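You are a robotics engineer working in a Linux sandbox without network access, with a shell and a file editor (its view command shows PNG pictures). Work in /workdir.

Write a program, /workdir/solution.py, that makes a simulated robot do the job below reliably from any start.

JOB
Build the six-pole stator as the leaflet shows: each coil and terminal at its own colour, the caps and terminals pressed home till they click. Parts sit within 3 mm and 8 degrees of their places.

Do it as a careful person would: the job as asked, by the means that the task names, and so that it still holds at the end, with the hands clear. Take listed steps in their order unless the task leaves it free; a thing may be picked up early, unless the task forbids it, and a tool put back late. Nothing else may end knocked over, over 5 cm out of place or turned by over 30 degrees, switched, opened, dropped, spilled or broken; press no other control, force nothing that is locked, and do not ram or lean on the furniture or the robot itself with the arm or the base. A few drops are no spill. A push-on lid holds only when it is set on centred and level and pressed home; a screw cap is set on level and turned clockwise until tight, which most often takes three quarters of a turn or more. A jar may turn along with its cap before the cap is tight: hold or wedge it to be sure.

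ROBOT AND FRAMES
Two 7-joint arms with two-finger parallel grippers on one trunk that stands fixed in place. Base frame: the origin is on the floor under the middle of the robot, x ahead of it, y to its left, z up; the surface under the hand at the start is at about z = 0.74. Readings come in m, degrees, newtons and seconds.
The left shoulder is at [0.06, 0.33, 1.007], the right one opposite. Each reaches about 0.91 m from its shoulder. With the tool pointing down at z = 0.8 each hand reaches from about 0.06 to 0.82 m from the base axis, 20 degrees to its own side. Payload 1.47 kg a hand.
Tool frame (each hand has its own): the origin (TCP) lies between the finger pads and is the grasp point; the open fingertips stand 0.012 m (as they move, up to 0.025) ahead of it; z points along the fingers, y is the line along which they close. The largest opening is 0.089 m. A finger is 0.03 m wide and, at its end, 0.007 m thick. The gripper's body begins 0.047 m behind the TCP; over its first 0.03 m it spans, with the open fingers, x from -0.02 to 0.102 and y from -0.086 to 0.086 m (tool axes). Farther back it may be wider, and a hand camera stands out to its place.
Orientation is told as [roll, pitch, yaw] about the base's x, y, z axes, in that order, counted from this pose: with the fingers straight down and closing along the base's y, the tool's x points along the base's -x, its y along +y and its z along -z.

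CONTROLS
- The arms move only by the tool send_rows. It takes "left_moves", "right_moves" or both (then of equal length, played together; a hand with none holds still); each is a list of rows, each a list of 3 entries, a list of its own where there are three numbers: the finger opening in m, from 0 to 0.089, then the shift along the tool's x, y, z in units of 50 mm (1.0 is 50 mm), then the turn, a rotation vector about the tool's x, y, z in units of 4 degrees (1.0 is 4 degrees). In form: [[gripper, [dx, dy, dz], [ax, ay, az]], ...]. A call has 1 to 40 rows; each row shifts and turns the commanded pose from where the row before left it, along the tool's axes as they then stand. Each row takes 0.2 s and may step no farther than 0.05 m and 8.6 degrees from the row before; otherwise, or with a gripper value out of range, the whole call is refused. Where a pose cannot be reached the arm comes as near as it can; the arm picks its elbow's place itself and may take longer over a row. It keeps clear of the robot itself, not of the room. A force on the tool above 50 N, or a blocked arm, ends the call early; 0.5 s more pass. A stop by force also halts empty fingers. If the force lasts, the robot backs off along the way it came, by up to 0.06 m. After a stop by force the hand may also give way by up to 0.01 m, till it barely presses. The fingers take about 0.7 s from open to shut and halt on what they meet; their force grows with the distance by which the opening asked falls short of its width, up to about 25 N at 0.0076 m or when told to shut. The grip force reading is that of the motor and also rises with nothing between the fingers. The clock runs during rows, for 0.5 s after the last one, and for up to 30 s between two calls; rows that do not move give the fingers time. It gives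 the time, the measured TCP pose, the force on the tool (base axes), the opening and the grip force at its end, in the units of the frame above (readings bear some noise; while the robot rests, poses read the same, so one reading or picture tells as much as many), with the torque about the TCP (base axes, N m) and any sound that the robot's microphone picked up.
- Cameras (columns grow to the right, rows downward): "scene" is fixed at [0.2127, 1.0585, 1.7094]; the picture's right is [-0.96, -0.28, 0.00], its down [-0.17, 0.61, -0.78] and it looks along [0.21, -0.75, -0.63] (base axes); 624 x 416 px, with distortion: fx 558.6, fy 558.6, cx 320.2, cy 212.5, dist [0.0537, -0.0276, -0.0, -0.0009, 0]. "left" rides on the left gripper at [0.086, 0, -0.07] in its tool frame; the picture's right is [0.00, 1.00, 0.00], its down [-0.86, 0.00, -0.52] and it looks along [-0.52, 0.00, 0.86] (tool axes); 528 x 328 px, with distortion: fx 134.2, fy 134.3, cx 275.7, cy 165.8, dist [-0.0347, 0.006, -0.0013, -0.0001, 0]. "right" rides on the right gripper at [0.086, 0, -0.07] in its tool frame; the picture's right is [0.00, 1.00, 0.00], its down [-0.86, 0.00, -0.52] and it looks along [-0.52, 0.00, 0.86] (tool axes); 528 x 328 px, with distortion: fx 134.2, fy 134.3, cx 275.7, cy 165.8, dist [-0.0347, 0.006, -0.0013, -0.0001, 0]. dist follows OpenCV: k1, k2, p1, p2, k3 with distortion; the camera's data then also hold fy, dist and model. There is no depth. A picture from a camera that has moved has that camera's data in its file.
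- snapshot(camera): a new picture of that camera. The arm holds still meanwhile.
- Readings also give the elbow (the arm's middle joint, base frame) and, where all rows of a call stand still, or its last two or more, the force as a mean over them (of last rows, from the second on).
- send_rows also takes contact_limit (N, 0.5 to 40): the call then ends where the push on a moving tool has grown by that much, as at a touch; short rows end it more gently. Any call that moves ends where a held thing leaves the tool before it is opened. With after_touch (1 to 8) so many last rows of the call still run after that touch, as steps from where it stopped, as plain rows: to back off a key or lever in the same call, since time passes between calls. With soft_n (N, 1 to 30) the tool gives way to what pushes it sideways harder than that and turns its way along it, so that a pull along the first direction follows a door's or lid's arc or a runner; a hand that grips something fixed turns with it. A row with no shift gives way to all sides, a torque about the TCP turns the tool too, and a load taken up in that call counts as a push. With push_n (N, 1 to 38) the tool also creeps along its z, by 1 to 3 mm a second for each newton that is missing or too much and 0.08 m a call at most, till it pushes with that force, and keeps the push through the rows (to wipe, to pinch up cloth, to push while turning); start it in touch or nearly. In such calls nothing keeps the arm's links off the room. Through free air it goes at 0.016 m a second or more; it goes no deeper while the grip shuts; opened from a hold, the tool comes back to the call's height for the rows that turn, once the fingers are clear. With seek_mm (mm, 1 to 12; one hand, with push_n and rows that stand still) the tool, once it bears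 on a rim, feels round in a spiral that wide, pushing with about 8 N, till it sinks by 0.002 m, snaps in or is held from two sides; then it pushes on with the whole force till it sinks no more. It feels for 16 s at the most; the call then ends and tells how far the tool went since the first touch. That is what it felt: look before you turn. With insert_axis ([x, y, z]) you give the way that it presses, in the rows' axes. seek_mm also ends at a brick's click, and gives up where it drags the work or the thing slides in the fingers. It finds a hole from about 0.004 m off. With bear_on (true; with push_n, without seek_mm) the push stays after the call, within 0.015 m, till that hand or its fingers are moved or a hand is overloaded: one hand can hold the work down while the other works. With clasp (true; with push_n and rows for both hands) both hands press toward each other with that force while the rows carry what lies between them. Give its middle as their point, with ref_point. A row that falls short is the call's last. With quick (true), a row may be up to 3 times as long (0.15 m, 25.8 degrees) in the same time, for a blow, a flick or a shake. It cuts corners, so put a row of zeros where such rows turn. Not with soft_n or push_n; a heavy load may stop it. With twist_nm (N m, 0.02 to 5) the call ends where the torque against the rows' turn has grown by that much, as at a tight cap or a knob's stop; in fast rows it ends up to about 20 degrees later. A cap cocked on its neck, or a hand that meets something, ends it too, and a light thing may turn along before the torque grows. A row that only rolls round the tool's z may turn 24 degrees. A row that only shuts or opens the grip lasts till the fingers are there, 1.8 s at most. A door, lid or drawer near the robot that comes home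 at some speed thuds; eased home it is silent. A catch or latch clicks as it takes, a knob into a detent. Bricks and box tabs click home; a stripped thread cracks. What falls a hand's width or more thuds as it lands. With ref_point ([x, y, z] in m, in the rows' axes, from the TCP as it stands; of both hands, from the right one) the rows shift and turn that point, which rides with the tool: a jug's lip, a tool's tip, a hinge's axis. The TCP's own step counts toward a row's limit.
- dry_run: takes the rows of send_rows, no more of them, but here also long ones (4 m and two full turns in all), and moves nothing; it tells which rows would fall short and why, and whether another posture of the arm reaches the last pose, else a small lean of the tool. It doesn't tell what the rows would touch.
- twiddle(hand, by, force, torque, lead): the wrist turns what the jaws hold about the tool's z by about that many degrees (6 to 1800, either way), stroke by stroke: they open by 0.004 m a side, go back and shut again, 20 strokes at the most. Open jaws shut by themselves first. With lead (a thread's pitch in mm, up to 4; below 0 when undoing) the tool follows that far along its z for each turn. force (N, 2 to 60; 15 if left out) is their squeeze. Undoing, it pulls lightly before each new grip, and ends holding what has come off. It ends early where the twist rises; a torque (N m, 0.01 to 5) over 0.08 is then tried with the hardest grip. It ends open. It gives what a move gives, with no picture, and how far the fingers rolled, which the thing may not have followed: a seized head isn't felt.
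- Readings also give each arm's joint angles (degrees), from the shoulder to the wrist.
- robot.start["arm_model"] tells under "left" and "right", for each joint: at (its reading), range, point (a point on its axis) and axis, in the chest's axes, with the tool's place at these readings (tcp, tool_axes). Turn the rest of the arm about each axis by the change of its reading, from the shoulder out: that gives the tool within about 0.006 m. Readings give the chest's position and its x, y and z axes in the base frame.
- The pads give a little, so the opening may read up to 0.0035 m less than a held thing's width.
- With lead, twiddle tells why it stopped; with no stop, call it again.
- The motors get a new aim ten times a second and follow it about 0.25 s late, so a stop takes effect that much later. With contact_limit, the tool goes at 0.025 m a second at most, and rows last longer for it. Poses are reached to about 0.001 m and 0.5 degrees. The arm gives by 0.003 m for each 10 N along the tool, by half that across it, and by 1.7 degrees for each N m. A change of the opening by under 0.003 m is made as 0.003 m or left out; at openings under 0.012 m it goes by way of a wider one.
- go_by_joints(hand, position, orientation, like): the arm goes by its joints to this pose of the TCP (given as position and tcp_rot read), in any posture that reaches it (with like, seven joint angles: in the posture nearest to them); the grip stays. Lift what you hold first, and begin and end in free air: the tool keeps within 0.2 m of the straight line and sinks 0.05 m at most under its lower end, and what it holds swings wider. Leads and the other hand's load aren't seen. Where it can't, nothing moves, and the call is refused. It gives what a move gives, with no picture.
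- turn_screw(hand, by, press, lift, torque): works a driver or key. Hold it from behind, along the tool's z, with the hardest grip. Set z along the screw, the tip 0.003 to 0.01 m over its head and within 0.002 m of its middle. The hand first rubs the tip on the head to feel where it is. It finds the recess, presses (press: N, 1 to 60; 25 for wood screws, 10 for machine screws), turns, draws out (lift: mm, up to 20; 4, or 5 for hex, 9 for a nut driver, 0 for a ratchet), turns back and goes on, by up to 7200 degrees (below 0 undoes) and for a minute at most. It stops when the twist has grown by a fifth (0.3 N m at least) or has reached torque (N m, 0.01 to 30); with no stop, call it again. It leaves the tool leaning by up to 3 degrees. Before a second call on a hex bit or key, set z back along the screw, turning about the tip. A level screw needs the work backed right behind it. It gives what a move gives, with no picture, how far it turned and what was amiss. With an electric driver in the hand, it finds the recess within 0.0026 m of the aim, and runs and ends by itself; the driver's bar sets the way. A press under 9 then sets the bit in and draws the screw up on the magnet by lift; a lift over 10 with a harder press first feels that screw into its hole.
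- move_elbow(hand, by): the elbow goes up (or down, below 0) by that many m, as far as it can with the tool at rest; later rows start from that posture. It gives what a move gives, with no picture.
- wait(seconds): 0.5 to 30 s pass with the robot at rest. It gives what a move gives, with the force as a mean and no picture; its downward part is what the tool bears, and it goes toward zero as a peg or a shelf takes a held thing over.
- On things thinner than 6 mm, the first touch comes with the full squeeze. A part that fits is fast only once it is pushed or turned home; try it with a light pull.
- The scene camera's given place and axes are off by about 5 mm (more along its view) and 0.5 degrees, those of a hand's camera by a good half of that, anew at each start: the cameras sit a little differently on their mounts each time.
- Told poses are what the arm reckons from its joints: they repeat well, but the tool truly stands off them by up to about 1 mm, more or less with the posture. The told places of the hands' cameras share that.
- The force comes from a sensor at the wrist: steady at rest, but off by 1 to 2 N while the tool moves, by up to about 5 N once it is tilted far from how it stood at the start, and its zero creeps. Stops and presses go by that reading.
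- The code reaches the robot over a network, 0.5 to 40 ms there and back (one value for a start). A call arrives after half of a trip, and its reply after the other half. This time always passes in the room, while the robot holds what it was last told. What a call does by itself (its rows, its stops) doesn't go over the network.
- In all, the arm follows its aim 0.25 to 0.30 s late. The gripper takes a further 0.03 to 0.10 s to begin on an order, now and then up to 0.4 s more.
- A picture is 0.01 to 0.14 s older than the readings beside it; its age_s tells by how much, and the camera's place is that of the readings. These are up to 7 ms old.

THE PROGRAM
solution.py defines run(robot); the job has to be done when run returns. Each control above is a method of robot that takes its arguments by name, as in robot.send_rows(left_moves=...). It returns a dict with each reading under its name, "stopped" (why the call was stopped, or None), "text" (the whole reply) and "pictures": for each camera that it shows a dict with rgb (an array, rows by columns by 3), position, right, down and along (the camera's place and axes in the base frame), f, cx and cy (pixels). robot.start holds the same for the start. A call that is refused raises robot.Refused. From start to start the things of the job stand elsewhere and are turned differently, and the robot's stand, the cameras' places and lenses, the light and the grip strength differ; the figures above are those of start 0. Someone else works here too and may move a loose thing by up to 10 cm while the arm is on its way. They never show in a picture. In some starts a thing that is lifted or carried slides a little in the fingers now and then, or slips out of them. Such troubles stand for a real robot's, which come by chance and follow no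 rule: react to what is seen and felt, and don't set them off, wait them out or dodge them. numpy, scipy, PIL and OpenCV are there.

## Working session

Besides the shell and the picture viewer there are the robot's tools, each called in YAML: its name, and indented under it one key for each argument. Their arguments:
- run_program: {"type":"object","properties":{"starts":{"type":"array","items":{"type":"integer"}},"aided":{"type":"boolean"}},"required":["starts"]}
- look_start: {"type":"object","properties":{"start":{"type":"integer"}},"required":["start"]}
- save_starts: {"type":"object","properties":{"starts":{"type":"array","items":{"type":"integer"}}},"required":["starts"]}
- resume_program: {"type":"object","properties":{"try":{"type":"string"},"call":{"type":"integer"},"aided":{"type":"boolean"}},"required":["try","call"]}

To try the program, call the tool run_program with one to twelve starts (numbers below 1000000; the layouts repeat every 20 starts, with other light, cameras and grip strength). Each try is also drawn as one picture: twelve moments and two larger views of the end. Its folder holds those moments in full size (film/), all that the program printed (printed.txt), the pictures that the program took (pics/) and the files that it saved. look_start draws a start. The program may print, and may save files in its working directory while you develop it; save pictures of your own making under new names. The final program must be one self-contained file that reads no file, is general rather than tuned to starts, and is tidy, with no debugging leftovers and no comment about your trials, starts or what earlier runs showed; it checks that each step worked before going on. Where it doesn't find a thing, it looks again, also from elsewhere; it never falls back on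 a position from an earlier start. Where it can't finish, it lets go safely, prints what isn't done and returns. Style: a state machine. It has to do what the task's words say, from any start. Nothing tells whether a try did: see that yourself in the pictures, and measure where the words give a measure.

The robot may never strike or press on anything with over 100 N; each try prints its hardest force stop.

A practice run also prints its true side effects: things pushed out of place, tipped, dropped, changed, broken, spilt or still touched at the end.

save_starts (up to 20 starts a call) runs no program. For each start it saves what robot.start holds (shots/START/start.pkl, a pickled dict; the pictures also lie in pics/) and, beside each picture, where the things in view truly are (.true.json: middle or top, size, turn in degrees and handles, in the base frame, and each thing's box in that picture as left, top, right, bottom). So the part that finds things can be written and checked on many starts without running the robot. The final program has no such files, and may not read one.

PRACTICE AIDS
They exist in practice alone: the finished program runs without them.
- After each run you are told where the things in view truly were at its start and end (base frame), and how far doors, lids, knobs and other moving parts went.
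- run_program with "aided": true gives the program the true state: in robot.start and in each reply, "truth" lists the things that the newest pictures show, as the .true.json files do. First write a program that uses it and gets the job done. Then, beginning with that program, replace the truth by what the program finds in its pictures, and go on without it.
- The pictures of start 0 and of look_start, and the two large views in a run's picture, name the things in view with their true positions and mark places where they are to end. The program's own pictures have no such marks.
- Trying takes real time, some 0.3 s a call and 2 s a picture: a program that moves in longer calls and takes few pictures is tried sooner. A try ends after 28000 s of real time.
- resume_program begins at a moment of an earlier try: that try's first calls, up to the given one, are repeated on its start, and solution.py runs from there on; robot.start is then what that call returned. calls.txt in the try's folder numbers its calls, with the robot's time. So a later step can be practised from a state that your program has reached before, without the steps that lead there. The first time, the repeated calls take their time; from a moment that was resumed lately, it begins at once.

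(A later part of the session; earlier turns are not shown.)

run_program:
  starts: [120,121,122,123,124,125,126,127,128,129,130,131]
  aided: true

```text
start 120: the program ran to its end; ended at 1251 s after 683 calls; force stops 0; side effects: none; picture: runs/019_start120/film.png
truly, at the start (base frame, m): yellow-topped pole coil middle [0.427, -0.053, 0.774], turned 85.0 degrees; green-topped pole coil middle [0.719, 0.137, 0.774], turned -173.0 degrees; red-topped pole coil middle [0.403, 0.274, 0.774], turned 95.0 degrees; yellow-topped pole coil middle [0.701, 0.015, 0.774], turned -52.0 degrees; green-topped pole coil middle [0.504, 0.197, 0.774], turned 56.0 degrees; red-topped pole coil middle [0.588, 0.221, 0.774], turned 140.0 degrees; cream pole wedge middle [0.538, 0.092, 0.774], turned -48.0 degrees; cream pole wedge middle [0.46, 0.144, 0.774], turned -84.0 degrees; cream pole wedge middle [0.574, 0.357, 0.774], turned 156.0 degrees; cream pole wedge middle [0.711, 0.348, 0.774], turned -133.0 degrees; cream pole wedge middle [0.689, 0.457, 0.774], turned 60.0 degrees; cream pole wedge middle [0.593, 0.291, 0.774], turned -4.0 degrees; black connection ring middle [0.645, -0.268, 0.747], turned 73.0 degrees; white push cap middle [0.636, -0.468, 0.747], turned -4.0 degrees; white push cap middle [0.568, -0.482, 0.747], turned -177.0 degrees; white push cap middle [0.73, -0.458, 0.747], turned -121.0 degrees
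truly, at the end (base frame, m): yellow-topped pole coil middle [0.57, 0.018, 0.78], turned 90.0 degrees; green-topped pole coil middle [0.528, -0.007, 0.78], turned 149.0 degrees; red-topped pole coil middle [0.528, -0.054, 0.78], turned -149.0 degrees; yellow-topped pole coil middle [0.569, -0.078, 0.78], turned -89.0 degrees; green-topped pole coil middle [0.612, -0.055, 0.78], turned -30.0 degrees; red-topped pole coil middle [0.611, -0.006, 0.78], turned 30.0 degrees; cream pole wedge middle [0.622, -0.03, 0.78], turned 1.0 degrees; cream pole wedge middle [0.597, 0.015, 0.78], turned 59.0 degrees; cream pole wedge middle [0.518, -0.03, 0.78], turned -179.0 degrees; cream pole wedge middle [0.544, -0.074, 0.78], turned -119.0 degrees; cream pole wedge middle [0.595, -0.076, 0.78], turned -61.0 degrees; cream pole wedge middle [0.543, 0.015, 0.78], turned 121.0 degrees; black connection ring middle [0.58, -0.03, 0.821], turned -90.0 degrees; white push cap middle [0.646, -0.03, 0.831], turned -22.0 degrees; white push cap middle [0.542, 0.04, 0.831], turned -66.0 degrees; white push cap middle [0.542, -0.101, 0.831], turned 145.0 degrees
Done.

start 121: the program ran to its end; ended at 1126 s after 617 calls; force stops 0; side effects: none; picture: runs/019_start121/film.png
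truly, at the start (base frame, m): yellow-topped pole coil middle [0.292, 0.081, 0.774], turned 46.0 degrees; green-topped pole coil middle [0.371, 0.246, 0.774], turned 108.0 degrees; red-topped pole coil middle [0.299, 0.354, 0.774], turned -151.0 degrees; yellow-topped pole coil middle [0.438, 0.111, 0.774], turned -124.0 degrees; green-topped pole coil middle [0.339, 0.16, 0.774], turned 13.0 degrees; red-topped pole coil middle [0.439, 0.353, 0.774], turned 53.0 degrees; cream pole wedge middle [0.48, 0.204, 0.774], turned 137.0 degrees; cream pole wedge middle [0.289, -0.079, 0.774], turned -19.0 degrees; cream pole wedge middle [0.342, 0.025, 0.774], turned 80.0 degrees; cream pole wedge middle [0.643, 0.364, 0.774], turned 112.0 degrees; cream pole wedge middle [0.494, 0.154, 0.774], turned 27.0 degrees; cream pole wedge middle [0.622, 0.088, 0.774], turned -127.0 degrees; black connection ring middle [0.506, -0.232, 0.747], turned -100.0 degrees; white push cap middle [0.444, -0.391, 0.747], turned 79.0 degrees; white push cap middle [0.391, -0.388, 0.747], turned 162.0 degrees; white push cap middle [0.522, -0.358, 0.747], turned -175.0 degrees
truly, at the end (base frame, m): yellow-topped pole coil middle [0.47, 0.018, 0.78], turned 90.0 degrees; green-topped pole coil middle [0.512, -0.054, 0.78], turned -30.0 degrees; red-topped pole coil middle [0.428, -0.055, 0.78], turned -150.0 degrees; yellow-topped pole coil middle [0.47, -0.078, 0.78], turned -90.0 degrees; green-topped pole coil middle [0.428, -0.006, 0.78], turned 150.0 degrees; red-topped pole coil middle [0.512, -0.006, 0.78], turned 30.0 degrees; cream pole wedge middle [0.445, -0.075, 0.78], turned -122.0 degrees; cream pole wedge middle [0.444, 0.014, 0.78], turned 120.0 degrees; cream pole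 wedge middle [0.522, -0.03, 0.78], turned 0.0 degrees; cream pole wedge middle [0.497, -0.075, 0.78], turned -60.0 degrees; cream pole wedge middle [0.496, 0.015, 0.78], turned 63.0 degrees; cream pole wedge middle [0.419, -0.031, 0.78], turned 179.0 degrees; black connection ring middle [0.48, -0.03, 0.821], turned -90.0 degrees; white push cap middle [0.442, 0.04, 0.831], turned -110.0 degrees; white push cap middle [0.442, -0.101, 0.831], turned -152.0 degrees; yellow phase terminal middle [0.424, -0.004, 0.835], turned 167.0 degrees
Done.

start 122: the program ran to its end; ended at 1228 s after 637 calls; force stops 0; side effects: none; picture: runs/019_start122/film.png
truly, at the start (base frame, m): yellow-topped pole coil middle [0.319, 0.053, 0.774], turned -13.0 degrees; green-topped pole coil middle [0.387, 0.12, 0.774], turned 178.0 degrees; red-topped pole coil middle [0.369, 0.4, 0.774], turned 4.0 degrees; yellow-topped pole coil middle [0.426, 0.192, 0.774], turned 157.0 degrees; green-topped pole coil middle [0.342, 0.203, 0.774], turned 88.0 degrees; red-topped pole coil middle [0.429, 0.296, 0.774], turned -97.0 degrees; cream pole wedge middle [0.325, -0.007, 0.774], turned 133.0 degrees; cream pole wedge middle [0.573, 0.188, 0.774], turned -88.0 degrees; cream pole wedge middle [0.608, -0.195, 0.774], turned -54.0 degrees; cream pole wedge middle [0.31, 0.308, 0.774], turned -40.0 degrees; cream pole wedge middle [0.556, 0.125, 0.774], turned 143.0 degrees; cream pole wedge middle [0.494, 0.236, 0.774], turned 76.0 degrees; black connection ring middle [0.482, -0.223, 0.747], turned -75.0 degrees; white push cap middle [0.428, -0.349, 0.747], turned -171.0 degrees; white push cap middle [0.573, -0.371, 0.747], turned -73.0 degrees; white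 push cap middle [0.632, -0.251, 0.747], turned 171.0 degrees
truly, at the end (base frame, m): yellow-topped pole coil middle [0.47, 0.018, 0.78], turned 90.0 degrees; green-topped pole coil middle [0.512, -0.054, 0.78], turned -30.0 degrees; red-topped pole coil middle [0.428, -0.055, 0.78], turned -150.0 degrees; yellow-topped pole coil middle [0.47, -0.078, 0.78], turned -90.0 degrees; green-topped pole coil middle [0.428, -0.006, 0.78], turned 150.0 degrees; red-topped pole coil middle [0.512, -0.006, 0.78], turned 30.0 degrees; cream pole wedge middle [0.445, -0.075, 0.78], turned -120.0 degrees; cream pole wedge middle [0.497, 0.015, 0.78], turned 60.0 degrees; cream pole wedge middle [0.496, -0.075, 0.78], turned -60.0 degrees; cream pole wedge middle [0.418, -0.031, 0.78], turned 180.0 degrees; cream pole wedge middle [0.523, -0.031, 0.78], turned 0.0 degrees; cream pole wedge middle [0.444, 0.015, 0.78], turned 120.0 degrees; black connection ring middle [0.48, -0.03, 0.821], turned -90.0 degrees; white push cap middle [0.442, 0.04, 0.831], turned -60.0 degrees; white push cap middle [0.442, -0.101, 0.831], turned 172.0 degrees; white push cap middle [0.546, -0.03, 0.831], turned 170.0 degrees
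Done.

start 123: the program ran to its end; ended at 1366 s after 735 calls; force stops 0; side effects: none; picture: runs/019_start123/film.png
truly, at the start (base frame, m): yellow-topped pole coil middle [0.322, 0.113, 0.774], turned 103.0 degrees; green-topped pole coil middle [0.511, 0.16, 0.774], turned 164.0 degrees; red-topped pole coil middle [0.347, 0.355, 0.774], turned -40.0 degrees; yellow-topped pole coil middle [0.516, 0.089, 0.774], turned 85.0 degrees; green-topped pole coil middle [0.447, 0.139, 0.774], turned 158.0 degrees; red-topped pole coil middle [0.348, 0.27, 0.774], turned -46.0 degrees; cream pole wedge middle [0.312, 0.014, 0.774], turned -45.0 degrees; cream pole wedge middle [0.572, 0.257, 0.774], turned -10.0 degrees; cream pole wedge middle [0.627, -0.081, 0.774], turned 10.0 degrees; cream pole wedge middle [0.703, 0.381, 0.774], turned 145.0 degrees; cream pole wedge middle [0.52, 0.273, 0.774], turned -98.0 degrees; cream pole wedge middle [0.503, 0.389, 0.774], turned -9.0 degrees; black connection ring middle [0.542, -0.229, 0.747], turned 159.0 degrees; white push cap middle [0.52, -0.364, 0.747], turned 72.0 degrees; white push cap middle [0.414, -0.48, 0.747], turned 6.0 degrees; white push cap middle [0.589, -0.386, 0.747], turned 14.0 degrees
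truly, at the end (base frame, m): yellow-topped pole coil middle [0.469, -0.079, 0.78], turned -89.0 degrees; green-topped pole coil middle [0.428, -0.005, 0.78], turned 150.0 degrees; red-topped pole coil middle [0.511, -0.007, 0.78], turned 30.0 degrees; yellow-topped pole coil middle [0.47, 0.017, 0.78], turned 90.0 degrees; green-topped pole coil middle [0.512, -0.054, 0.78], turned -30.0 degrees; red-topped pole coil middle [0.428, -0.054, 0.78], turned -150.0 degrees; cream pole wedge middle [0.523, -0.03, 0.78], turned 0.0 degrees; cream pole wedge middle [0.495, 0.015, 0.78], turned 60.0 degrees; cream pole wedge middle [0.496, -0.076, 0.78], turned -60.0 degrees; cream pole wedge middle [0.444, -0.074, 0.78], turned -119.0 degrees; cream pole wedge middle [0.445, 0.015, 0.78], turned 120.0 degrees; cream pole wedge middle [0.419, -0.03, 0.78], turned -180.0 degrees; black connection ring middle [0.481, -0.03, 0.821], turned -90.0 degrees; white push cap middle [0.442, -0.101, 0.831], turned 24.0 degrees; white push cap middle [0.546, -0.03, 0.831], turned 23.0 degrees; yellow phase terminal middle [0.424, -0.004, 0.835], turned 135.0 degrees
Done.

start 124: the program ran to its end; ended at 1335 s after 717 calls; force stops 0; side effects: none; picture: runs/019_start124/film.png
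truly, at the start (base frame, m): yellow-topped pole coil middle [0.388, 0.215, 0.774], turned -32.0 degrees; green-topped pole coil middle [0.515, 0.175, 0.774], turned -125.0 degrees; red-topped pole coil middle [0.351, 0.375, 0.774], turned -68.0 degrees; yellow-topped pole coil middle [0.386, 0.112, 0.774], turned -86.0 degrees; green-topped pole coil middle [0.348, 0.28, 0.774], turned -68.0 degrees; red-topped pole coil middle [0.513, 0.277, 0.774], turned 25.0 degrees; cream pole wedge middle [0.617, 0.315, 0.774], turned -141.0 degrees; cream pole wedge middle [0.605, 0.401, 0.774], turned 28.0 degrees; cream pole wedge middle [0.522, 0.364, 0.774], turned -14.0 degrees; cream pole wedge middle [0.588, 0.231, 0.774], turned 50.0 degrees; cream pole wedge middle [0.755, 0.327, 0.774], turned -52.0 degrees; cream pole wedge middle [0.454, 0.208, 0.774], turned -143.0 degrees; black connection ring middle [0.561, -0.19, 0.747], turned -81.0 degrees; white push cap middle [0.448, -0.305, 0.747], turned 135.0 degrees; white push cap middle [0.501, -0.348, 0.747], turned 10.0 degrees; white push cap middle [0.562, -0.309, 0.747], turned 110.0 degrees
truly, at the end (base frame, m): yellow-topped pole coil middle [0.52, -0.028, 0.78], turned -91.0 degrees; green-topped pole coil middle [0.561, -0.004, 0.78], turned -30.0 degrees; red-topped pole coil middle [0.478, -0.004, 0.78], turned -150.0 degrees; yellow-topped pole coil middle [0.52, 0.068, 0.78], turned 90.0 degrees; green-topped pole coil middle [0.478, 0.044, 0.78], turned 149.0 degrees; red-topped pole coil middle [0.562, 0.044, 0.78], turned 30.0 degrees; cream pole wedge middle [0.495, 0.064, 0.78], turned 119.0 degrees; cream pole wedge middle [0.494, -0.025, 0.78], turned -120.0 degrees; cream pole wedge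 middle [0.468, 0.02, 0.78], turned 180.0 degrees; cream pole wedge middle [0.545, 0.065, 0.78], turned 59.0 degrees; cream pole wedge middle [0.547, -0.025, 0.78], turned -60.0 degrees; cream pole wedge middle [0.571, 0.02, 0.78], turned 1.0 degrees; black connection ring middle [0.53, 0.02, 0.821], turned -90.0 degrees; yellow phase terminal middle [0.474, 0.046, 0.835], turned 152.0 degrees; green phase terminal middle [0.467, 0.019, 0.835], turned 151.0 degrees; red phase terminal middle [0.474, -0.007, 0.835], turned 118.0 degrees
Done.

start 125: the program ran to its end; ended at 3394 s after 1529 calls; force stops 0; side effects: st red terminal is still touched; picture: runs/019_start125/film.png
truly, at the start (base frame, m): yellow-topped pole coil middle [0.375, 0.177, 0.774], turned 175.0 degrees; green-topped pole coil middle [0.438, 0.263, 0.774], turned -2.0 degrees; red-topped pole coil middle [0.49, 0.321, 0.774], turned -177.0 degrees; yellow-topped pole coil middle [0.341, 0.099, 0.774], turned 0.0 degrees; green-topped pole coil middle [0.293, 0.292, 0.774], turned 7.0 degrees; red-topped pole coil middle [0.555, 0.328, 0.774], turned 147.0 degrees; cream pole wedge middle [0.583, 0.043, 0.774], turned -30.0 degrees; cream pole wedge middle [0.534, 0.157, 0.774], turned -164.0 degrees; cream pole wedge middle [0.289, -0.006, 0.774], turned -27.0 degrees; cream pole wedge middle [0.306, 0.444, 0.774], turned -65.0 degrees; cream pole wedge middle [0.372, 0.242, 0.774], turned -85.0 degrees; cream pole wedge middle [0.596, 0.125, 0.774], turned -67.0 degrees; black connection ring middle [0.52, -0.213, 0.747], turned -85.0 degrees; white push cap middle [0.408, -0.127, 0.747], turned -33.0 degrees; white push cap middle [0.395, -0.327, 0.747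], turned -106.0 degrees; yellow phase terminal middle [0.289, -0.171, 0.747], turned 78.0 degrees
truly, at the end (base frame, m): yellow-topped pole coil middle [0.47, -0.028, 0.78], turned -90.0 degrees; green-topped pole coil middle [0.511, -0.004, 0.78], turned -30.0 degrees; red-topped pole coil middle [0.428, -0.004, 0.78], turned -150.0 degrees; yellow-topped pole coil middle [0.47, 0.068, 0.78], turned 89.0 degrees; green-topped pole coil middle [0.428, 0.044, 0.78], turned 150.0 degrees; red-topped pole coil middle [0.511, 0.044, 0.78], turned 30.0 degrees; cream pole wedge middle [0.496, 0.066, 0.78], turned 60.0 degrees; cream pole wedge middle [0.418, 0.02, 0.78], turned -180.0 degrees; cream pole wedge middle [0.495, -0.025, 0.78], turned -61.0 degrees; cream pole wedge middle [0.444, -0.026, 0.78], turned -121.0 degrees; cream pole wedge middle [0.444, 0.065, 0.78], turned 118.0 degrees; black connection ring middle [0.481, 0.019, 0.821], turned -90.0 degrees; white push cap middle [0.546, 0.02, 0.831], turned -20.0 degrees; white push cap middle [0.442, -0.051, 0.831], turned 151.0 degrees; white push cap middle [0.442, 0.09, 0.831], turned -99.0 degrees; yellow phase terminal middle [0.289, -0.171, 0.747], turned 78.0 degrees
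Not done: red terminal at 210 degrees, green terminal at 180 degrees, yellow terminal at 150 degrees

start 126: the program ran to its end; ended at 1180 s after 628 calls; force stops 0; side effects: none; picture: runs/019_start126/film.png
truly, at the start (base frame, m): yellow-topped pole coil middle [0.36, 0.012, 0.774], turned -40.0 degrees; green-topped pole coil middle [0.475, 0.226, 0.774], turned -166.0 degrees; red-topped pole coil middle [0.399, 0.178, 0.774], turned -46.0 degrees; yellow-topped pole coil middle [0.547, 0.085, 0.774], turned 7.0 degrees; green-topped pole coil middle [0.341, 0.114, 0.774], turned 3.0 degrees; red-topped pole coil middle [0.586, 0.305, 0.774], turned -62.0 degrees; cream pole wedge middle [0.718, 0.198, 0.774], turned -158.0 degrees; cream pole wedge middle [0.481, 0.152, 0.774], turned 142.0 degrees; cream pole wedge middle [0.581, 0.03, 0.774], turned 71.0 degrees; cream pole wedge middle [0.639, 0.152, 0.774], turned -131.0 degrees; cream pole wedge middle [0.656, 0.254, 0.774], turned 99.0 degrees; cream pole wedge middle [0.359, 0.245, 0.774], turned 128.0 degrees; black connection ring middle [0.55, -0.29, 0.747], turned 9.0 degrees; white push cap middle [0.435, -0.434, 0.747], turned 27.0 degrees; white push cap middle [0.561, -0.483, 0.747], turned 5.0 degrees; white push cap middle [0.541, -0.407, 0.747], turned -77.0 degrees
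truly, at the end (base frame, m): yellow-topped pole coil middle [0.52, -0.128, 0.78], turned -90.0 degrees; green-topped pole coil middle [0.478, -0.056, 0.78], turned 150.0 degrees; red-topped pole coil middle [0.561, -0.057, 0.78], turned 30.0 degrees; yellow-topped pole coil middle [0.52, -0.032, 0.78], turned 90.0 degrees; green-topped pole coil middle [0.562, -0.105, 0.78], turned -30.0 degrees; red-topped pole coil middle [0.478, -0.105, 0.78], turned -150.0 degrees; cream pole wedge middle [0.468, -0.08, 0.78], turned -179.0 degrees; cream pole wedge middle [0.546, -0.035, 0.78], turned 60.0 degrees; cream pole wedge middle [0.571, -0.08, 0.78], turned 0.0 degrees; cream pole wedge middle [0.494, -0.035, 0.78], turned 119.0 degrees; cream pole wedge middle [0.494, -0.125, 0.78], turned -120.0 degrees; cream pole wedge middle [0.546, -0.125, 0.78], turned -60.0 degrees; black connection ring middle [0.53, -0.08, 0.821], turned -90.0 degrees; white push cap middle [0.492, -0.01, 0.831], turned -82.0 degrees; white push cap middle [0.492, -0.151, 0.831], turned -96.0 degrees; white push cap middle [0.596, -0.08, 0.831], turned 46.0 degrees
Done.

start 127: the program ran to its end; ended at 1508 s after 813 calls; force stops 0; side effects: none; picture: runs/019_start127/film.png
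truly, at the start (base frame, m): yellow-topped pole coil middle [0.249, 0.122, 0.774], turned 80.0 degrees; green-topped pole coil middle [0.473, 0.205, 0.774], turned -150.0 degrees; red-topped pole coil middle [0.422, 0.343, 0.774], turned 53.0 degrees; yellow-topped pole coil middle [0.419, 0.114, 0.774], turned -108.0 degrees; green-topped pole coil middle [0.282, 0.221, 0.774], turned 52.0 degrees; red-topped pole coil middle [0.537, 0.253, 0.774], turned 161.0 degrees; cream pole wedge middle [0.357, 0.141, 0.774], turned 55.0 degrees; cream pole wedge middle [0.259, -0.063, 0.774], turned -97.0 degrees; cream pole wedge middle [0.347, 0.332, 0.774], turned 138.0 degrees; cream pole wedge middle [0.27, 0.015, 0.774], turned -147.0 degrees; cream pole wedge middle [0.456, 0.416, 0.774], turned -161.0 degrees; cream pole wedge middle [0.275, 0.311, 0.774], turned -125.0 degrees; black connection ring middle [0.427, -0.276, 0.747], turned -86.0 degrees; white push cap middle [0.532, -0.279, 0.747], turned -63.0 degrees; white push cap middle [0.515, -0.427, 0.747], turned 77.0 degrees; white push cap middle [0.568, -0.258, 0.747], turned -33.0 degrees
truly, at the end (base frame, m): yellow-topped pole coil middle [0.421, 0.019, 0.78], turned 90.0 degrees; green-topped pole coil middle [0.378, -0.006, 0.78], turned 150.0 degrees; red-topped pole coil middle [0.462, -0.006, 0.78], turned 30.0 degrees; yellow-topped pole coil middle [0.42, -0.079, 0.78], turned -90.0 degrees; green-topped pole coil middle [0.462, -0.054, 0.78], turned -29.0 degrees; red-topped pole coil middle [0.378, -0.054, 0.78], turned -150.0 degrees; cream pole wedge middle [0.394, 0.015, 0.78], turned 122.0 degrees; cream pole wedge middle [0.446, 0.015, 0.78], turned 58.0 degrees; cream pole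 wedge middle [0.368, -0.029, 0.78], turned -180.0 degrees; cream pole wedge middle [0.472, -0.03, 0.78], turned 1.0 degrees; cream pole wedge middle [0.445, -0.074, 0.78], turned -61.0 degrees; cream pole wedge middle [0.394, -0.075, 0.78], turned -120.0 degrees; black connection ring middle [0.43, -0.03, 0.821], turned -90.0 degrees; white push cap middle [0.392, 0.04, 0.831], turned 34.0 degrees; white push cap middle [0.392, -0.101, 0.831], turned -15.0 degrees; white push cap middle [0.496, -0.03, 0.831], turned -20.0 degrees
Done.

start 128: the program ran to its end; ended at 1756 s after 873 calls; force stops 0; side effects: none; picture: runs/019_start128/film.png
truly, at the start (base frame, m): yellow-topped pole coil middle [0.385, 0.15, 0.774], turned 172.0 degrees; green-topped pole coil middle [0.526, 0.171, 0.774], turned -24.0 degrees; red-topped pole coil middle [0.287, 0.321, 0.774], turned -125.0 degrees; yellow-topped pole coil middle [0.302, 0.028, 0.774], turned 180.0 degrees; green-topped pole coil middle [0.297, 0.092, 0.774], turned -79.0 degrees; red-topped pole coil middle [0.379, 0.214, 0.774], turned 99.0 degrees; cream pole wedge middle [0.468, 0.131, 0.774], turned 74.0 degrees; cream pole wedge middle [0.566, 0.072, 0.774], turned -22.0 degrees; cream pole wedge middle [0.52, 0.333, 0.774], turned -70.0 degrees; cream pole wedge middle [0.368, 0.284, 0.774], turned -117.0 degrees; cream pole wedge middle [0.544, -0.126, 0.774], turned 131.0 degrees; cream pole wedge middle [0.255, 0.391, 0.774], turned 175.0 degrees; black connection ring middle [0.44, -0.266, 0.747], turned -180.0 degrees; white push cap middle [0.25, -0.339, 0.747], turned -97.0 degrees; white push cap middle [0.512, -0.379, 0.747], turned 58.0 degrees; white push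 cap middle [0.568, -0.351, 0.747], turned 0.0 degrees
truly, at the end (base frame, m): yellow-topped pole coil middle [0.42, -0.129, 0.78], turned -90.0 degrees; green-topped pole coil middle [0.462, -0.105, 0.78], turned -30.0 degrees; red-topped pole coil middle [0.378, -0.105, 0.78], turned -150.0 degrees; yellow-topped pole coil middle [0.42, -0.032, 0.78], turned 90.0 degrees; green-topped pole coil middle [0.378, -0.055, 0.78], turned 150.0 degrees; red-topped pole coil middle [0.461, -0.057, 0.78], turned 30.0 degrees; cream pole wedge middle [0.445, -0.036, 0.78], turned 60.0 degrees; cream pole wedge middle [0.471, -0.08, 0.78], turned 1.0 degrees; cream pole wedge middle [0.394, -0.035, 0.78], turned 120.0 degrees; cream pole wedge middle [0.346, 0.069, 0.75], turned -112.0 degrees; cream pole wedge middle [0.368, -0.081, 0.78], turned -180.0 degrees; cream pole wedge middle [0.395, -0.125, 0.78], turned -120.0 degrees; black connection ring middle [0.44, -0.266, 0.747], turned -180.0 degrees; white push cap middle [0.25, -0.339, 0.747], turned -97.0 degrees; white push cap middle [0.512, -0.379, 0.747], turned 58.0 degrees; white push cap middle [0.568, -0.351, 0.747], turned 0.0 degrees
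Not done: wedge at 300 degrees, ring at 0 degrees, cap at 0 degrees, cap at 112 degrees, cap at -112 degrees, red terminal at 210 degrees, green terminal at 180 degrees, yellow terminal at 150 degrees

start 129: the program ran to its end; ended at 1143 s after 601 calls; force stops 0; side effects: none; picture: runs/019_start129/film.png
truly, at the start (base frame, m): yellow-topped pole coil middle [0.246, 0.137, 0.774], turned 135.0 degrees; green-topped pole coil middle [0.369, 0.235, 0.774], turned 54.0 degrees; red-topped pole coil middle [0.339, 0.375, 0.774], turned 174.0 degrees; yellow-topped pole coil middle [0.388, 0.164, 0.774], turned 51.0 degrees; green-topped pole coil middle [0.31, 0.311, 0.774], turned -119.0 degrees; red-topped pole coil middle [0.489, 0.236, 0.774], turned -3.0 degrees; cream pole wedge middle [0.617, -0.076, 0.774], turned -178.0 degrees; cream pole wedge middle [0.301, 0.124, 0.774], turned -96.0 degrees; cream pole wedge middle [0.282, -0.012, 0.774], turned -95.0 degrees; cream pole wedge middle [0.501, 0.172, 0.774], turned -112.0 degrees; cream pole wedge middle [0.256, 0.427, 0.774], turned 131.0 degrees; cream pole wedge middle [0.48, 0.481, 0.774], turned 81.0 degrees; black connection ring middle [0.481, -0.182, 0.747], turned -90.0 degrees; white push cap middle [0.294, -0.333, 0.747], turned -77.0 degrees; white push cap middle [0.319, -0.3, 0.747], turned 12.0 degrees; white push cap middle [0.478, -0.34, 0.747], turned 34.0 degrees
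truly, at the end (base frame, m): yellow-topped pole coil middle [0.42, 0.068, 0.78], turned 91.0 degrees; green-topped pole coil middle [0.378, 0.044, 0.78], turned 150.0 degrees; red-topped pole coil middle [0.378, -0.004, 0.78], turned -150.0 degrees; yellow-topped pole coil middle [0.42, -0.028, 0.78], turned -90.0 degrees; green-topped pole coil middle [0.462, -0.004, 0.78], turned -30.0 degrees; red-topped pole coil middle [0.462, 0.045, 0.78], turned 30.0 degrees; cream pole wedge middle [0.472, 0.021, 0.78], turned -1.0 degrees; cream pole wedge middle [0.393, 0.065, 0.78], turned 121.0 degrees; cream pole wedge middle [0.368, 0.02, 0.78], turned -179.0 degrees; cream pole wedge middle [0.395, -0.025, 0.78], turned -120.0 degrees; black connection ring middle [0.43, 0.02, 0.821], turned -90.0 degrees; white push cap middle [0.392, -0.051, 0.831], turned 155.0 degrees; white push cap middle [0.392, 0.09, 0.831], turned 16.0 degrees; white push cap middle [0.496, 0.02, 0.831], turned 9.0 degrees; yellow phase terminal middle [0.374, 0.046, 0.835], turned 31.0 degrees; green phase terminal middle [0.366, 0.02, 0.835], turned -180.0 degrees
Done.

start 130: the program ran to its end; ended at 1251 s after 662 calls; force stops 0; side effects: none; picture: runs/019_start130/film.png
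truly, at the start (base frame, m): yellow-topped pole coil middle [0.392, 0.135, 0.774], turned -104.0 degrees; green-topped pole coil middle [0.63, 0.323, 0.774], turned 138.0 degrees; red-topped pole coil middle [0.423, 0.387, 0.774], turned 131.0 degrees; yellow-topped pole coil middle [0.567, 0.211, 0.774], turned 41.0 degrees; green-topped pole coil middle [0.402, 0.214, 0.774], turned -58.0 degrees; red-topped pole coil middle [0.403, 0.313, 0.774], turned 39.0 degrees; cream pole wedge middle [0.633, 0.145, 0.774], turned -152.0 degrees; cream pole wedge middle [0.511, 0.299, 0.774], turned 108.0 degrees; cream pole wedge middle [0.704, 0.032, 0.774], turned -39.0 degrees; cream pole wedge middle [0.686, 0.166, 0.774], turned -156.0 degrees; cream pole wedge middle [0.569, 0.348, 0.774], turned -177.0 degrees; cream pole wedge middle [0.57, 0.301, 0.774], turned -22.0 degrees; black connection ring middle [0.523, -0.102, 0.747], turned -2.0 degrees; white push cap middle [0.488, -0.229, 0.747], turned 78.0 degrees; white push cap middle [0.638, -0.214, 0.747], turned -51.0 degrees; white push cap middle [0.619, -0.279, 0.747], turned -161.0 degrees
truly, at the end (base frame, m): yellow-topped pole coil middle [0.52, 0.022, 0.78], turned -91.0 degrees; green-topped pole coil middle [0.478, 0.094, 0.78], turned 151.0 degrees; red-topped pole coil middle [0.478, 0.046, 0.78], turned -150.0 degrees; yellow-topped pole coil middle [0.521, 0.119, 0.78], turned 91.0 degrees; green-topped pole coil middle [0.561, 0.046, 0.78], turned -30.0 degrees; red-topped pole coil middle [0.561, 0.094, 0.78], turned 30.0 degrees; cream pole wedge middle [0.572, 0.07, 0.78], turned -1.0 degrees; cream pole wedge middle [0.494, 0.114, 0.78], turned 121.0 degrees; cream pole wedge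 middle [0.546, 0.115, 0.78], turned 59.0 degrees; cream pole wedge middle [0.493, 0.025, 0.78], turned -120.0 degrees; black connection ring middle [0.53, 0.07, 0.821], turned -90.0 degrees; white push cap middle [0.492, -0.001, 0.831], turned -10.0 degrees; white push cap middle [0.596, 0.07, 0.831], turned -19.0 degrees; white push cap middle [0.492, 0.14, 0.831], turned -44.0 degrees; rear end shield middle [0.405, -0.83, 0.75], turned -95.0 degrees
Done.

start 131: the program ran to its end; ended at 1289 s after 662 calls; force stops 0; side effects: none; picture: runs/019_start131/film.png
truly, at the start (base frame, m): yellow-topped pole coil middle [0.4, 0.141, 0.774], turned -26.0 degrees; green-topped pole coil middle [0.541, 0.322, 0.774], turned -124.0 degrees; red-topped pole coil middle [0.465, 0.413, 0.774], turned 133.0 degrees; yellow-topped pole coil middle [0.724, 0.225, 0.774], turned 31.0 degrees; green-topped pole coil middle [0.571, 0.228, 0.774], turned 153.0 degrees; red-topped pole coil middle [0.62, 0.429, 0.774], turned -44.0 degrees; cream pole wedge middle [0.843, 0.428, 0.774], turned 78.0 degrees; cream pole wedge middle [0.744, 0.127, 0.774], turned 173.0 degrees; cream pole wedge middle [0.715, 0.285, 0.774], turned 124.0 degrees; cream pole wedge middle [0.632, 0.205, 0.774], turned 148.0 degrees; cream pole wedge middle [0.464, 0.287, 0.774], turned -73.0 degrees; cream pole wedge middle [0.689, 0.541, 0.774], turned -34.0 degrees; black connection ring middle [0.586, -0.13, 0.747], turned -111.0 degrees; white push cap middle [0.465, -0.257, 0.747], turned 64.0 degrees; white push cap middle [0.609, -0.3, 0.747], turned 40.0 degrees; white push cap middle [0.712, -0.355, 0.747], turned 44.0 degrees
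truly, at the end (base frame, m): yellow-topped pole coil middle [0.57, 0.022, 0.78], turned -90.0 degrees; green-topped pole coil middle [0.528, 0.095, 0.78], turned 150.0 degrees; red-topped pole coil middle [0.612, 0.094, 0.78], turned 30.0 degrees; yellow-topped pole coil middle [0.57, 0.119, 0.78], turned 90.0 degrees; green-topped pole coil middle [0.612, 0.046, 0.78], turned -30.0 degrees; red-topped pole coil middle [0.528, 0.046, 0.78], turned -149.0 degrees; cream pole wedge middle [0.597, 0.025, 0.78], turned -60.0 degrees; cream pole wedge middle [0.544, 0.114, 0.78], turned 120.0 degrees; cream pole wedge middle [0.596, 0.115, 0.78], turned 58.0 degrees; cream pole wedge middle [0.519, 0.07, 0.78], turned 178.0 degrees; black connection ring middle [0.58, 0.07, 0.821], turned -90.0 degrees; white push cap middle [0.542, -0.001, 0.831], turned -50.0 degrees; white push cap middle [0.542, 0.14, 0.831], turned 163.0 degrees; white push cap middle [0.646, 0.07, 0.831], turned 40.0 degrees; yellow phase terminal middle [0.524, 0.097, 0.835], turned 138.0 degrees; green phase terminal middle [0.517, 0.07, 0.835], turned 177.0 degrees
Done.
```

```bash
cd /workdir; python3 dev/sm.py 019 | sed 's/ | /|/g' | cut -c1-900
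```

```text
019_start120  j|coR p-1|coL>|coL p0|coL p35 p35 p36 p-1|coL p36 p36 p36 p0|coL p36 p36 p32 p0|coL p0|weL p13|weL p14|weL p13|weL p13|weL p13|weL p14|riR p9 p0|caR p0 P22|caR p0 P12|caR p5 p5 p6 p5 p6 p1 P30|teR j p1 P22|teR>|teR p1 P12|teR p2 P22 REPO
019_start121  j|coR p0|coL p36 p36 p37 p37 p0|coL p0|coL p0|coL p0|coL p0|weL p12|weL p13|weL p13|weL p14|weL p14|weL p43 p13|riR p0|caR p5 p1 P12|caR p5 p0 P30|caR p1 P22|teR p10 p9 p10 p10 p0 P12|teR p2 P22|teR p10 p0 P22 REPO
019_start122  j|coR p0|coR p0|coR p0|coL p0|coL p0|coL p0|weL p42 p14|weL p14|weL p14|weL p14|weL p14|weR j p13|riR p0|caR SEAR|caR p1 P22|caR p4 p4 p0 P12|caR p0 P30|teR p1 P22|teR>|teR|teR p2 P12|teR j p0 P22 REPO
019_start123  j|coR p33 p36 p33 p-1|coR j p0|coR p34 p-1|coR p-1|coL p0|coL p36 p36 p36 p34 p36 p-1|weL p14|weL p13|weL p13|weL p14|weL|weL p13|weR p14|riR p0|caR p5 p0 P22|caR p6 p5 p7 p5 p7 p4 p4 p7 p7 p0 P30|caR p4 p5 p7 p4 p1 P30|teR j j p1 P12|teR>|teR|teR p9 p0 P12|teR>|teR j p11 p2 P22 REPO
019_start124  j|coR p0|coL thud DROP SEAR|coL>|coL>|coL p34 p0|coL p0|coL p0|coL p36 p33 p33 p34 p40 p4|coL p0|weL p45 p13|weL p13|weL p14|weL p14|weL j p45 p12|weL>|weL p45 p13|riR p0|caR p0 P30|caR p4 p6 p5 p5 p1 P22|caR p4 p4 p0 P12|teR p11 p0 P22|teR j p1 P22|teR p1 P22 REPO
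019_start125  j j j|coR DROP SEAR|coR p0|coL p0|coL p0|coL p1|coL p0|coL p0|weL p13|weL DROP SEAR|weL DROP SEAR|weL DROP SEAR|weL p13|weL p13|weL p14|weL p13|weL p13|riR LET_ SEAR|riR DROP SEAR|riR p0|caR p1 P22|caR p0 P22|caR p1 P12|teR thud DROP SEAR j j NONE SEAR* NONE SEAR* REPO
019_start126  j j|coR p0|coR p0|coR p36 p36 p36 p36 p0|coL p-1|coL p34 p0|coL p0|weL p46 p13|weL p14|weL p13|weL p13|weL p13|weL p14|riR p1|caR p1 P22|caR p0 P12|caR p4 p0 P22|teR p0 P22|teR> j|teR p1 P22|teR p1 P22 REPO
019_start127  j|coR p0|coL j p0|coL p0|coL p0|coL p0|coL p36 p0|weL p13|weL p13|weL p13|weL p14|weL p13|weL p13 j|riR p0|caR p-1 P12|caR p1 P22|caR p5 p5 p6 p5 p5 p1 P22|teR>|teR>|teR> SEAR|teR>|teR>|teR>|teR>|teR>|teR>|teR> thud DROP SEAR NONE SEAR|teR>|teR>|teR|teR j p2 P22|teR p1 P22|teR>|teR p10 p1 P12 REPO
019_start128  j|coR p34 p36 p36 p0|coR p0|coR p0|coL p4|coL p-1|coL p0|weL p14|weL p13|weL thud DROP SEAR|weL p13|weL p13|weL p14|weL> DROP SEAR|weL> SEAR|weL> DROP SEAR j|weL> DROP SEAR|weL> DROP SEAR|weL> DROP SEAR|weL> DROP SEAR|weL> DROP SEAR|weL> DROP SEAR|weL> DROP SEAR|weL> DROP SEAR|weL> DROP SEAR|weL> DROP SEAR|weL> DROP SEAR|weL> DROP SEAR|weL> DROP SEAR j|weL> j DROP SEAR j|weL> DROP SEAR|weL> DROP SEAR|weL> DROP SEAR REPO
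019_start129  j j|coL p-1|coL p0|coL p-1|coL p-1|coL p0|coL p-1|weL p14|weL p13|weL p13|weL j p14|weL p14|weL p13|riL p16 p17 p0|caR p0 P22|caR p0 P22|caR p4 p0 P22|teR p13 p13 p3 P22|teL j p1 P12|teR p10 p1 P22 REPO
019_start130 |coR p0|coL p0|coL p34 p0|coL p0|coL p0|coL p0|weL p45 p42 p45 p13|weL p45 p13|weL p14|weL p14|weL p14|weL>|weL p45 p13|riL p0|caR thud DROP SEAR|caR p0 P22|caR p5 p0 P22|caR p4 p0 P22|teR>|teR p1 P12|teR j p1 P12|teR p1 P22 REPO
019_start131  j j|coR p0|coL p0|coL j p0|coL p0|coL p36 p0|coL p0|weL p14|weL p13|weL p14|weL p14|weL>|weL p13|weL> j|weL p13|riL p9 p15 p0|caR p0 P22|caR p0 P22|caR p1 P30|teL j p0 P22|teR p2 P12|teR>|teL j p1 P22 REPO
```

```bash
cd /workdir; cat dev/lg.py; python3 dev/lg.py 019_start125 'plan red terminal' 48 -a | cut -c1-200 | grep -v '^   [a-z]* *[a-z]* .* yaw'
```

```text
"""lg.py RUN [from_regex] [n] [-a]: compact log"""
import sys,re
a=[x for x in sys.argv[1:] if x!='-a']; full='-a' in sys.argv
L=open(f'/workdir/runs/{a[0]}/log.txt').read().split('\n'); on=len(a)<2; n=int(a[2]) if len(a)>2 else 80; out=[]; shots=''
for l in L:
    if not on and re.search(a[1],l): on=True
    if not on: continue
    l=re.sub(r'np\.float\d+\(([^)]*)\)',r'\1',l); l=re.sub(r'array\(([^)]*)\)',r'\1',l); l=re.sub(r'(\.\d\d)\d+',r'\1',l); l=re.sub(r'stops so far.*','',l); l=re.sub(r'stopped in row (\d+) \(\w+ hand\): the ',r'STOP\1 ',l)
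    if re.match(r'   [a-z]',l) and 'gone' not in l or l.startswith('    p'): continue
    m=re.match(r'   \[(\d+)\] shot (\d+)',l)
    if m: shots+=f'#{m[2]}@{m[1]} '; continue
    if not full and (re.match(r'   \[',l) and not re.search('heard|passed|left the|block',l) or re.match(r'STATE (grasp|carry|release|approach|check|choose|insert|align|press)',l)): continue
    l=re.sub(r'\s+',' ',l).replace('[ ','[').replace(',','').replace('force on the tool','').strip()
    out.append((shots+l)[:190]); shots=''
    if len(out)>=n: break
print('\n'.join(out))
plan red terminal 293.6 -128.3 7.0 yaw -91.7 tilt 90.0 right Step(kind='terminal' colour='red' angle=210) cost 4.9 pick [-0. 60. 88.3] goal [424.1 -7.5 816.8] [0.1 -29.9 14.9]
STATE approach ('red terminal' 210)
[617] send r t1171 n37 [296. -56. 890.5] [-0.1 60.0 88.0] F [-1.1 -0.1 0.1] w 27.9
[618] send r t1174 n10 [295.8 -55.5 840.7] [0.0 60.0 88.1] F [-1.4 -0.3 0.2] w 27.9
[619] send r t1175 n2 [295.5 -55.5 842.6] [0.0 60.0 88.2] F [-1.1 -0.1 0.0] w 27.9
#140@620 [621] send r t1178 n11 [295.8 -55.8 787.2] [0.0 60.0 88.2] F [-1.0 -0.2 0.4] w 27.9
#141@622 refined [(1.34 0.66) (1.04 0.56)]
seen red terminal 294.3 -128.5 7.0 yaw -90.7 tilt 90.0 0.66 (0.68 425.79) [0.8 1. ]
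STATE grasp ('red terminal' 210)
[623] send r t1179 n3 [295.6 -68.9 784.2] [0.1 60.0 89.2] F [-1.1 -0.2 0.1] w 27.9
[624] send r t1180 n2 [294.4 -68.7 783.2] [0.1 60.0 89.2] F [-1.1 0.2 -0.1] w 27.9
[625] send r t1182 n7 [294.9 -91.2 770.2] [0.1 60.1 89.2] F [-1.1 -0.1 0.1] w 27.9
[626] send r t1183 n4 [294.7 -90.7 766.9] [0.1 60.0 89.2] F [-1.0 0.0 0.1] w 27.9
[627] send r t1185 n3 [294.6 -90.7 766.9] [0.1 60.0 89.7] F [-0.9 -0.1 -0.2] w 13.9
#142@628 held 0.47 (0.61 332.61) ([0.5 -0.8 -0.3] [0.9 0.1 -0.5])
[629] send r t1186 n4 [294.7 -90.7 786.5] [0.1 60.0 89.7] F [-1.1 -0.2 -0.2] w 13.9
STATE carry ('red terminal' 210)
[630] send r t1190 n40 [326.3 -90.6 895.2] [41.0 12.1 178.5] F [-1.1 -0.2 0.1] w 0.0 STOP19 held thing left the tool heard: thud thud thud
STATE dropped ('red terminal' 210)
[631] send r t1192 n4 [326.3 -91.1 925.1] [41.0 12.1 178.4] F [-1.0 -0.2 -0.4] w 0.0
STATE search ('red terminal' 210)
[632] send r t1200 n37 [323.2 -108. 920. ] [0.0 0.1 0.0] F [-0.4 -0.1 -0.7] w 88.7
[633] send r t1200 n2 [323.5 -107.7 941. ] [0.0 0.1 -0.1] F [-0.6 -0.1 -0.8] w 88.7
[634] go_b r t1202 n0 [323.3 -106.8 939.7] [-0.1 0.2 0.0] F [-0.8 0.0 -0.4] w 88.7
[635] send r t1205 n13 [323.4 -107.3 920.7] [-0.1 -0.4 0.0] F [-0.7 0.0 -0.2] w 88.7
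[636] send r t1206 n2 [323.6 -107.3 920.8] [0.4 0.2 0.0] F [-0.6 0.0 -0.3] w 88.7
#143@637 [638] send r t1215 n40 [322.3 -106.3 919.5] [0.0 0.0 129.1] F [-0.6 0.1 -0.5] w 88.7
[639] send r t1217 n8 [322.7 -105.8 919.5] [0.1 -0.2 89.6] F [-0.6 0.1 -0.2] w 88.7
[640] send r t1218 n2 [322.2 -105.8 941.2] [0.0 -0.2 89.7] F [-0.7 -0.1 -0.3] w 88.7
[641] go_b r t1220 n0 [323.4 -107.4 939.9] [0.1 -0.1 89.9] F [-0.7 -0.4 -0.3] w 88.7
[642] send r t1223 n13 [323.4 -107.3 919.1] [0.1 -0.1 89.9] F [-0.5 0.1 -0.4] w 88.7
[643] send r t1224 n2 [323.5 -107.2 920.3] [-0.4 0.4 90.4] F [-0.7 -0.2 -0.4] w 88.7
#144@644 [645] send r t1227 n14 [323.7 -107.7 920.2] [0.2 0.2 -179.9] F [-0.5 0.0 -0.2] w 88.7
#145@646 [647] send r t1230 n14 [323.3 -108.1 920.3] [0.4 -0.2 -89.8] F [-0.6 -0.1 -0.3] w 88.7
[648] send r t1231 n2 [323.4 -107.1 920.5] [-0.1 -0.3 -89.8] F [-0.6 -0.1 -0.3] w 88.7
#146@649 found red terminal 499.6 -16.8 7.0 yaw -49.8 tilt 90.0 0.22
refined [(0.11 0.1) (0.53 0.4)]
added red terminal 470.2 17.9 4.8 yaw 128.3 tilt 90.4 0.4
missing [] [248. -568. 940. 604.] [([2.3 -2.1 -0.8] [0.8 0.7 -1.3]) ([-2.3 -0.3 1.8] [-1.8 1.9 -0.4])]
STATE choose ('red terminal' 210)
NONE red terminal 470.2 17.9 4.8 yaw 128.3 tilt 90.4
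STATE search None
[650] send r t1241 n25 [481.5 3.7 919.6] [-0.1 0.2 22.9] F [-0.9 -0.4 -0.4] w 88.7
#147@651 [652] send r t1250 n40 [482. 2.7 919.5] [0.1 -0.2 113.0] F [-0.5 -0.3 -0.3] w 88.7
[653] send r t1251 n1 [481.5 3.1 919.6] [0.1 -0.2 113.2] F [-0.6 0.1 -0.3] w 88.7
[654] send r t1252 n2 [481.3 3.1 940. ] [0.1 -0.2 113.2] F [-0.6 0.1 -0.4] w 88.7
[655] go_b r t1254 n0 [482. 2.7 940.6] [0.0 0.1 112.9] F [-0.9 0.1 -0.5] w 88.7
[656] send r t1257 n13 [481.1 4. 919.5] [0.0 0.0 112.9] F [-0.6 -0.2 -0.2] w 88.7
```

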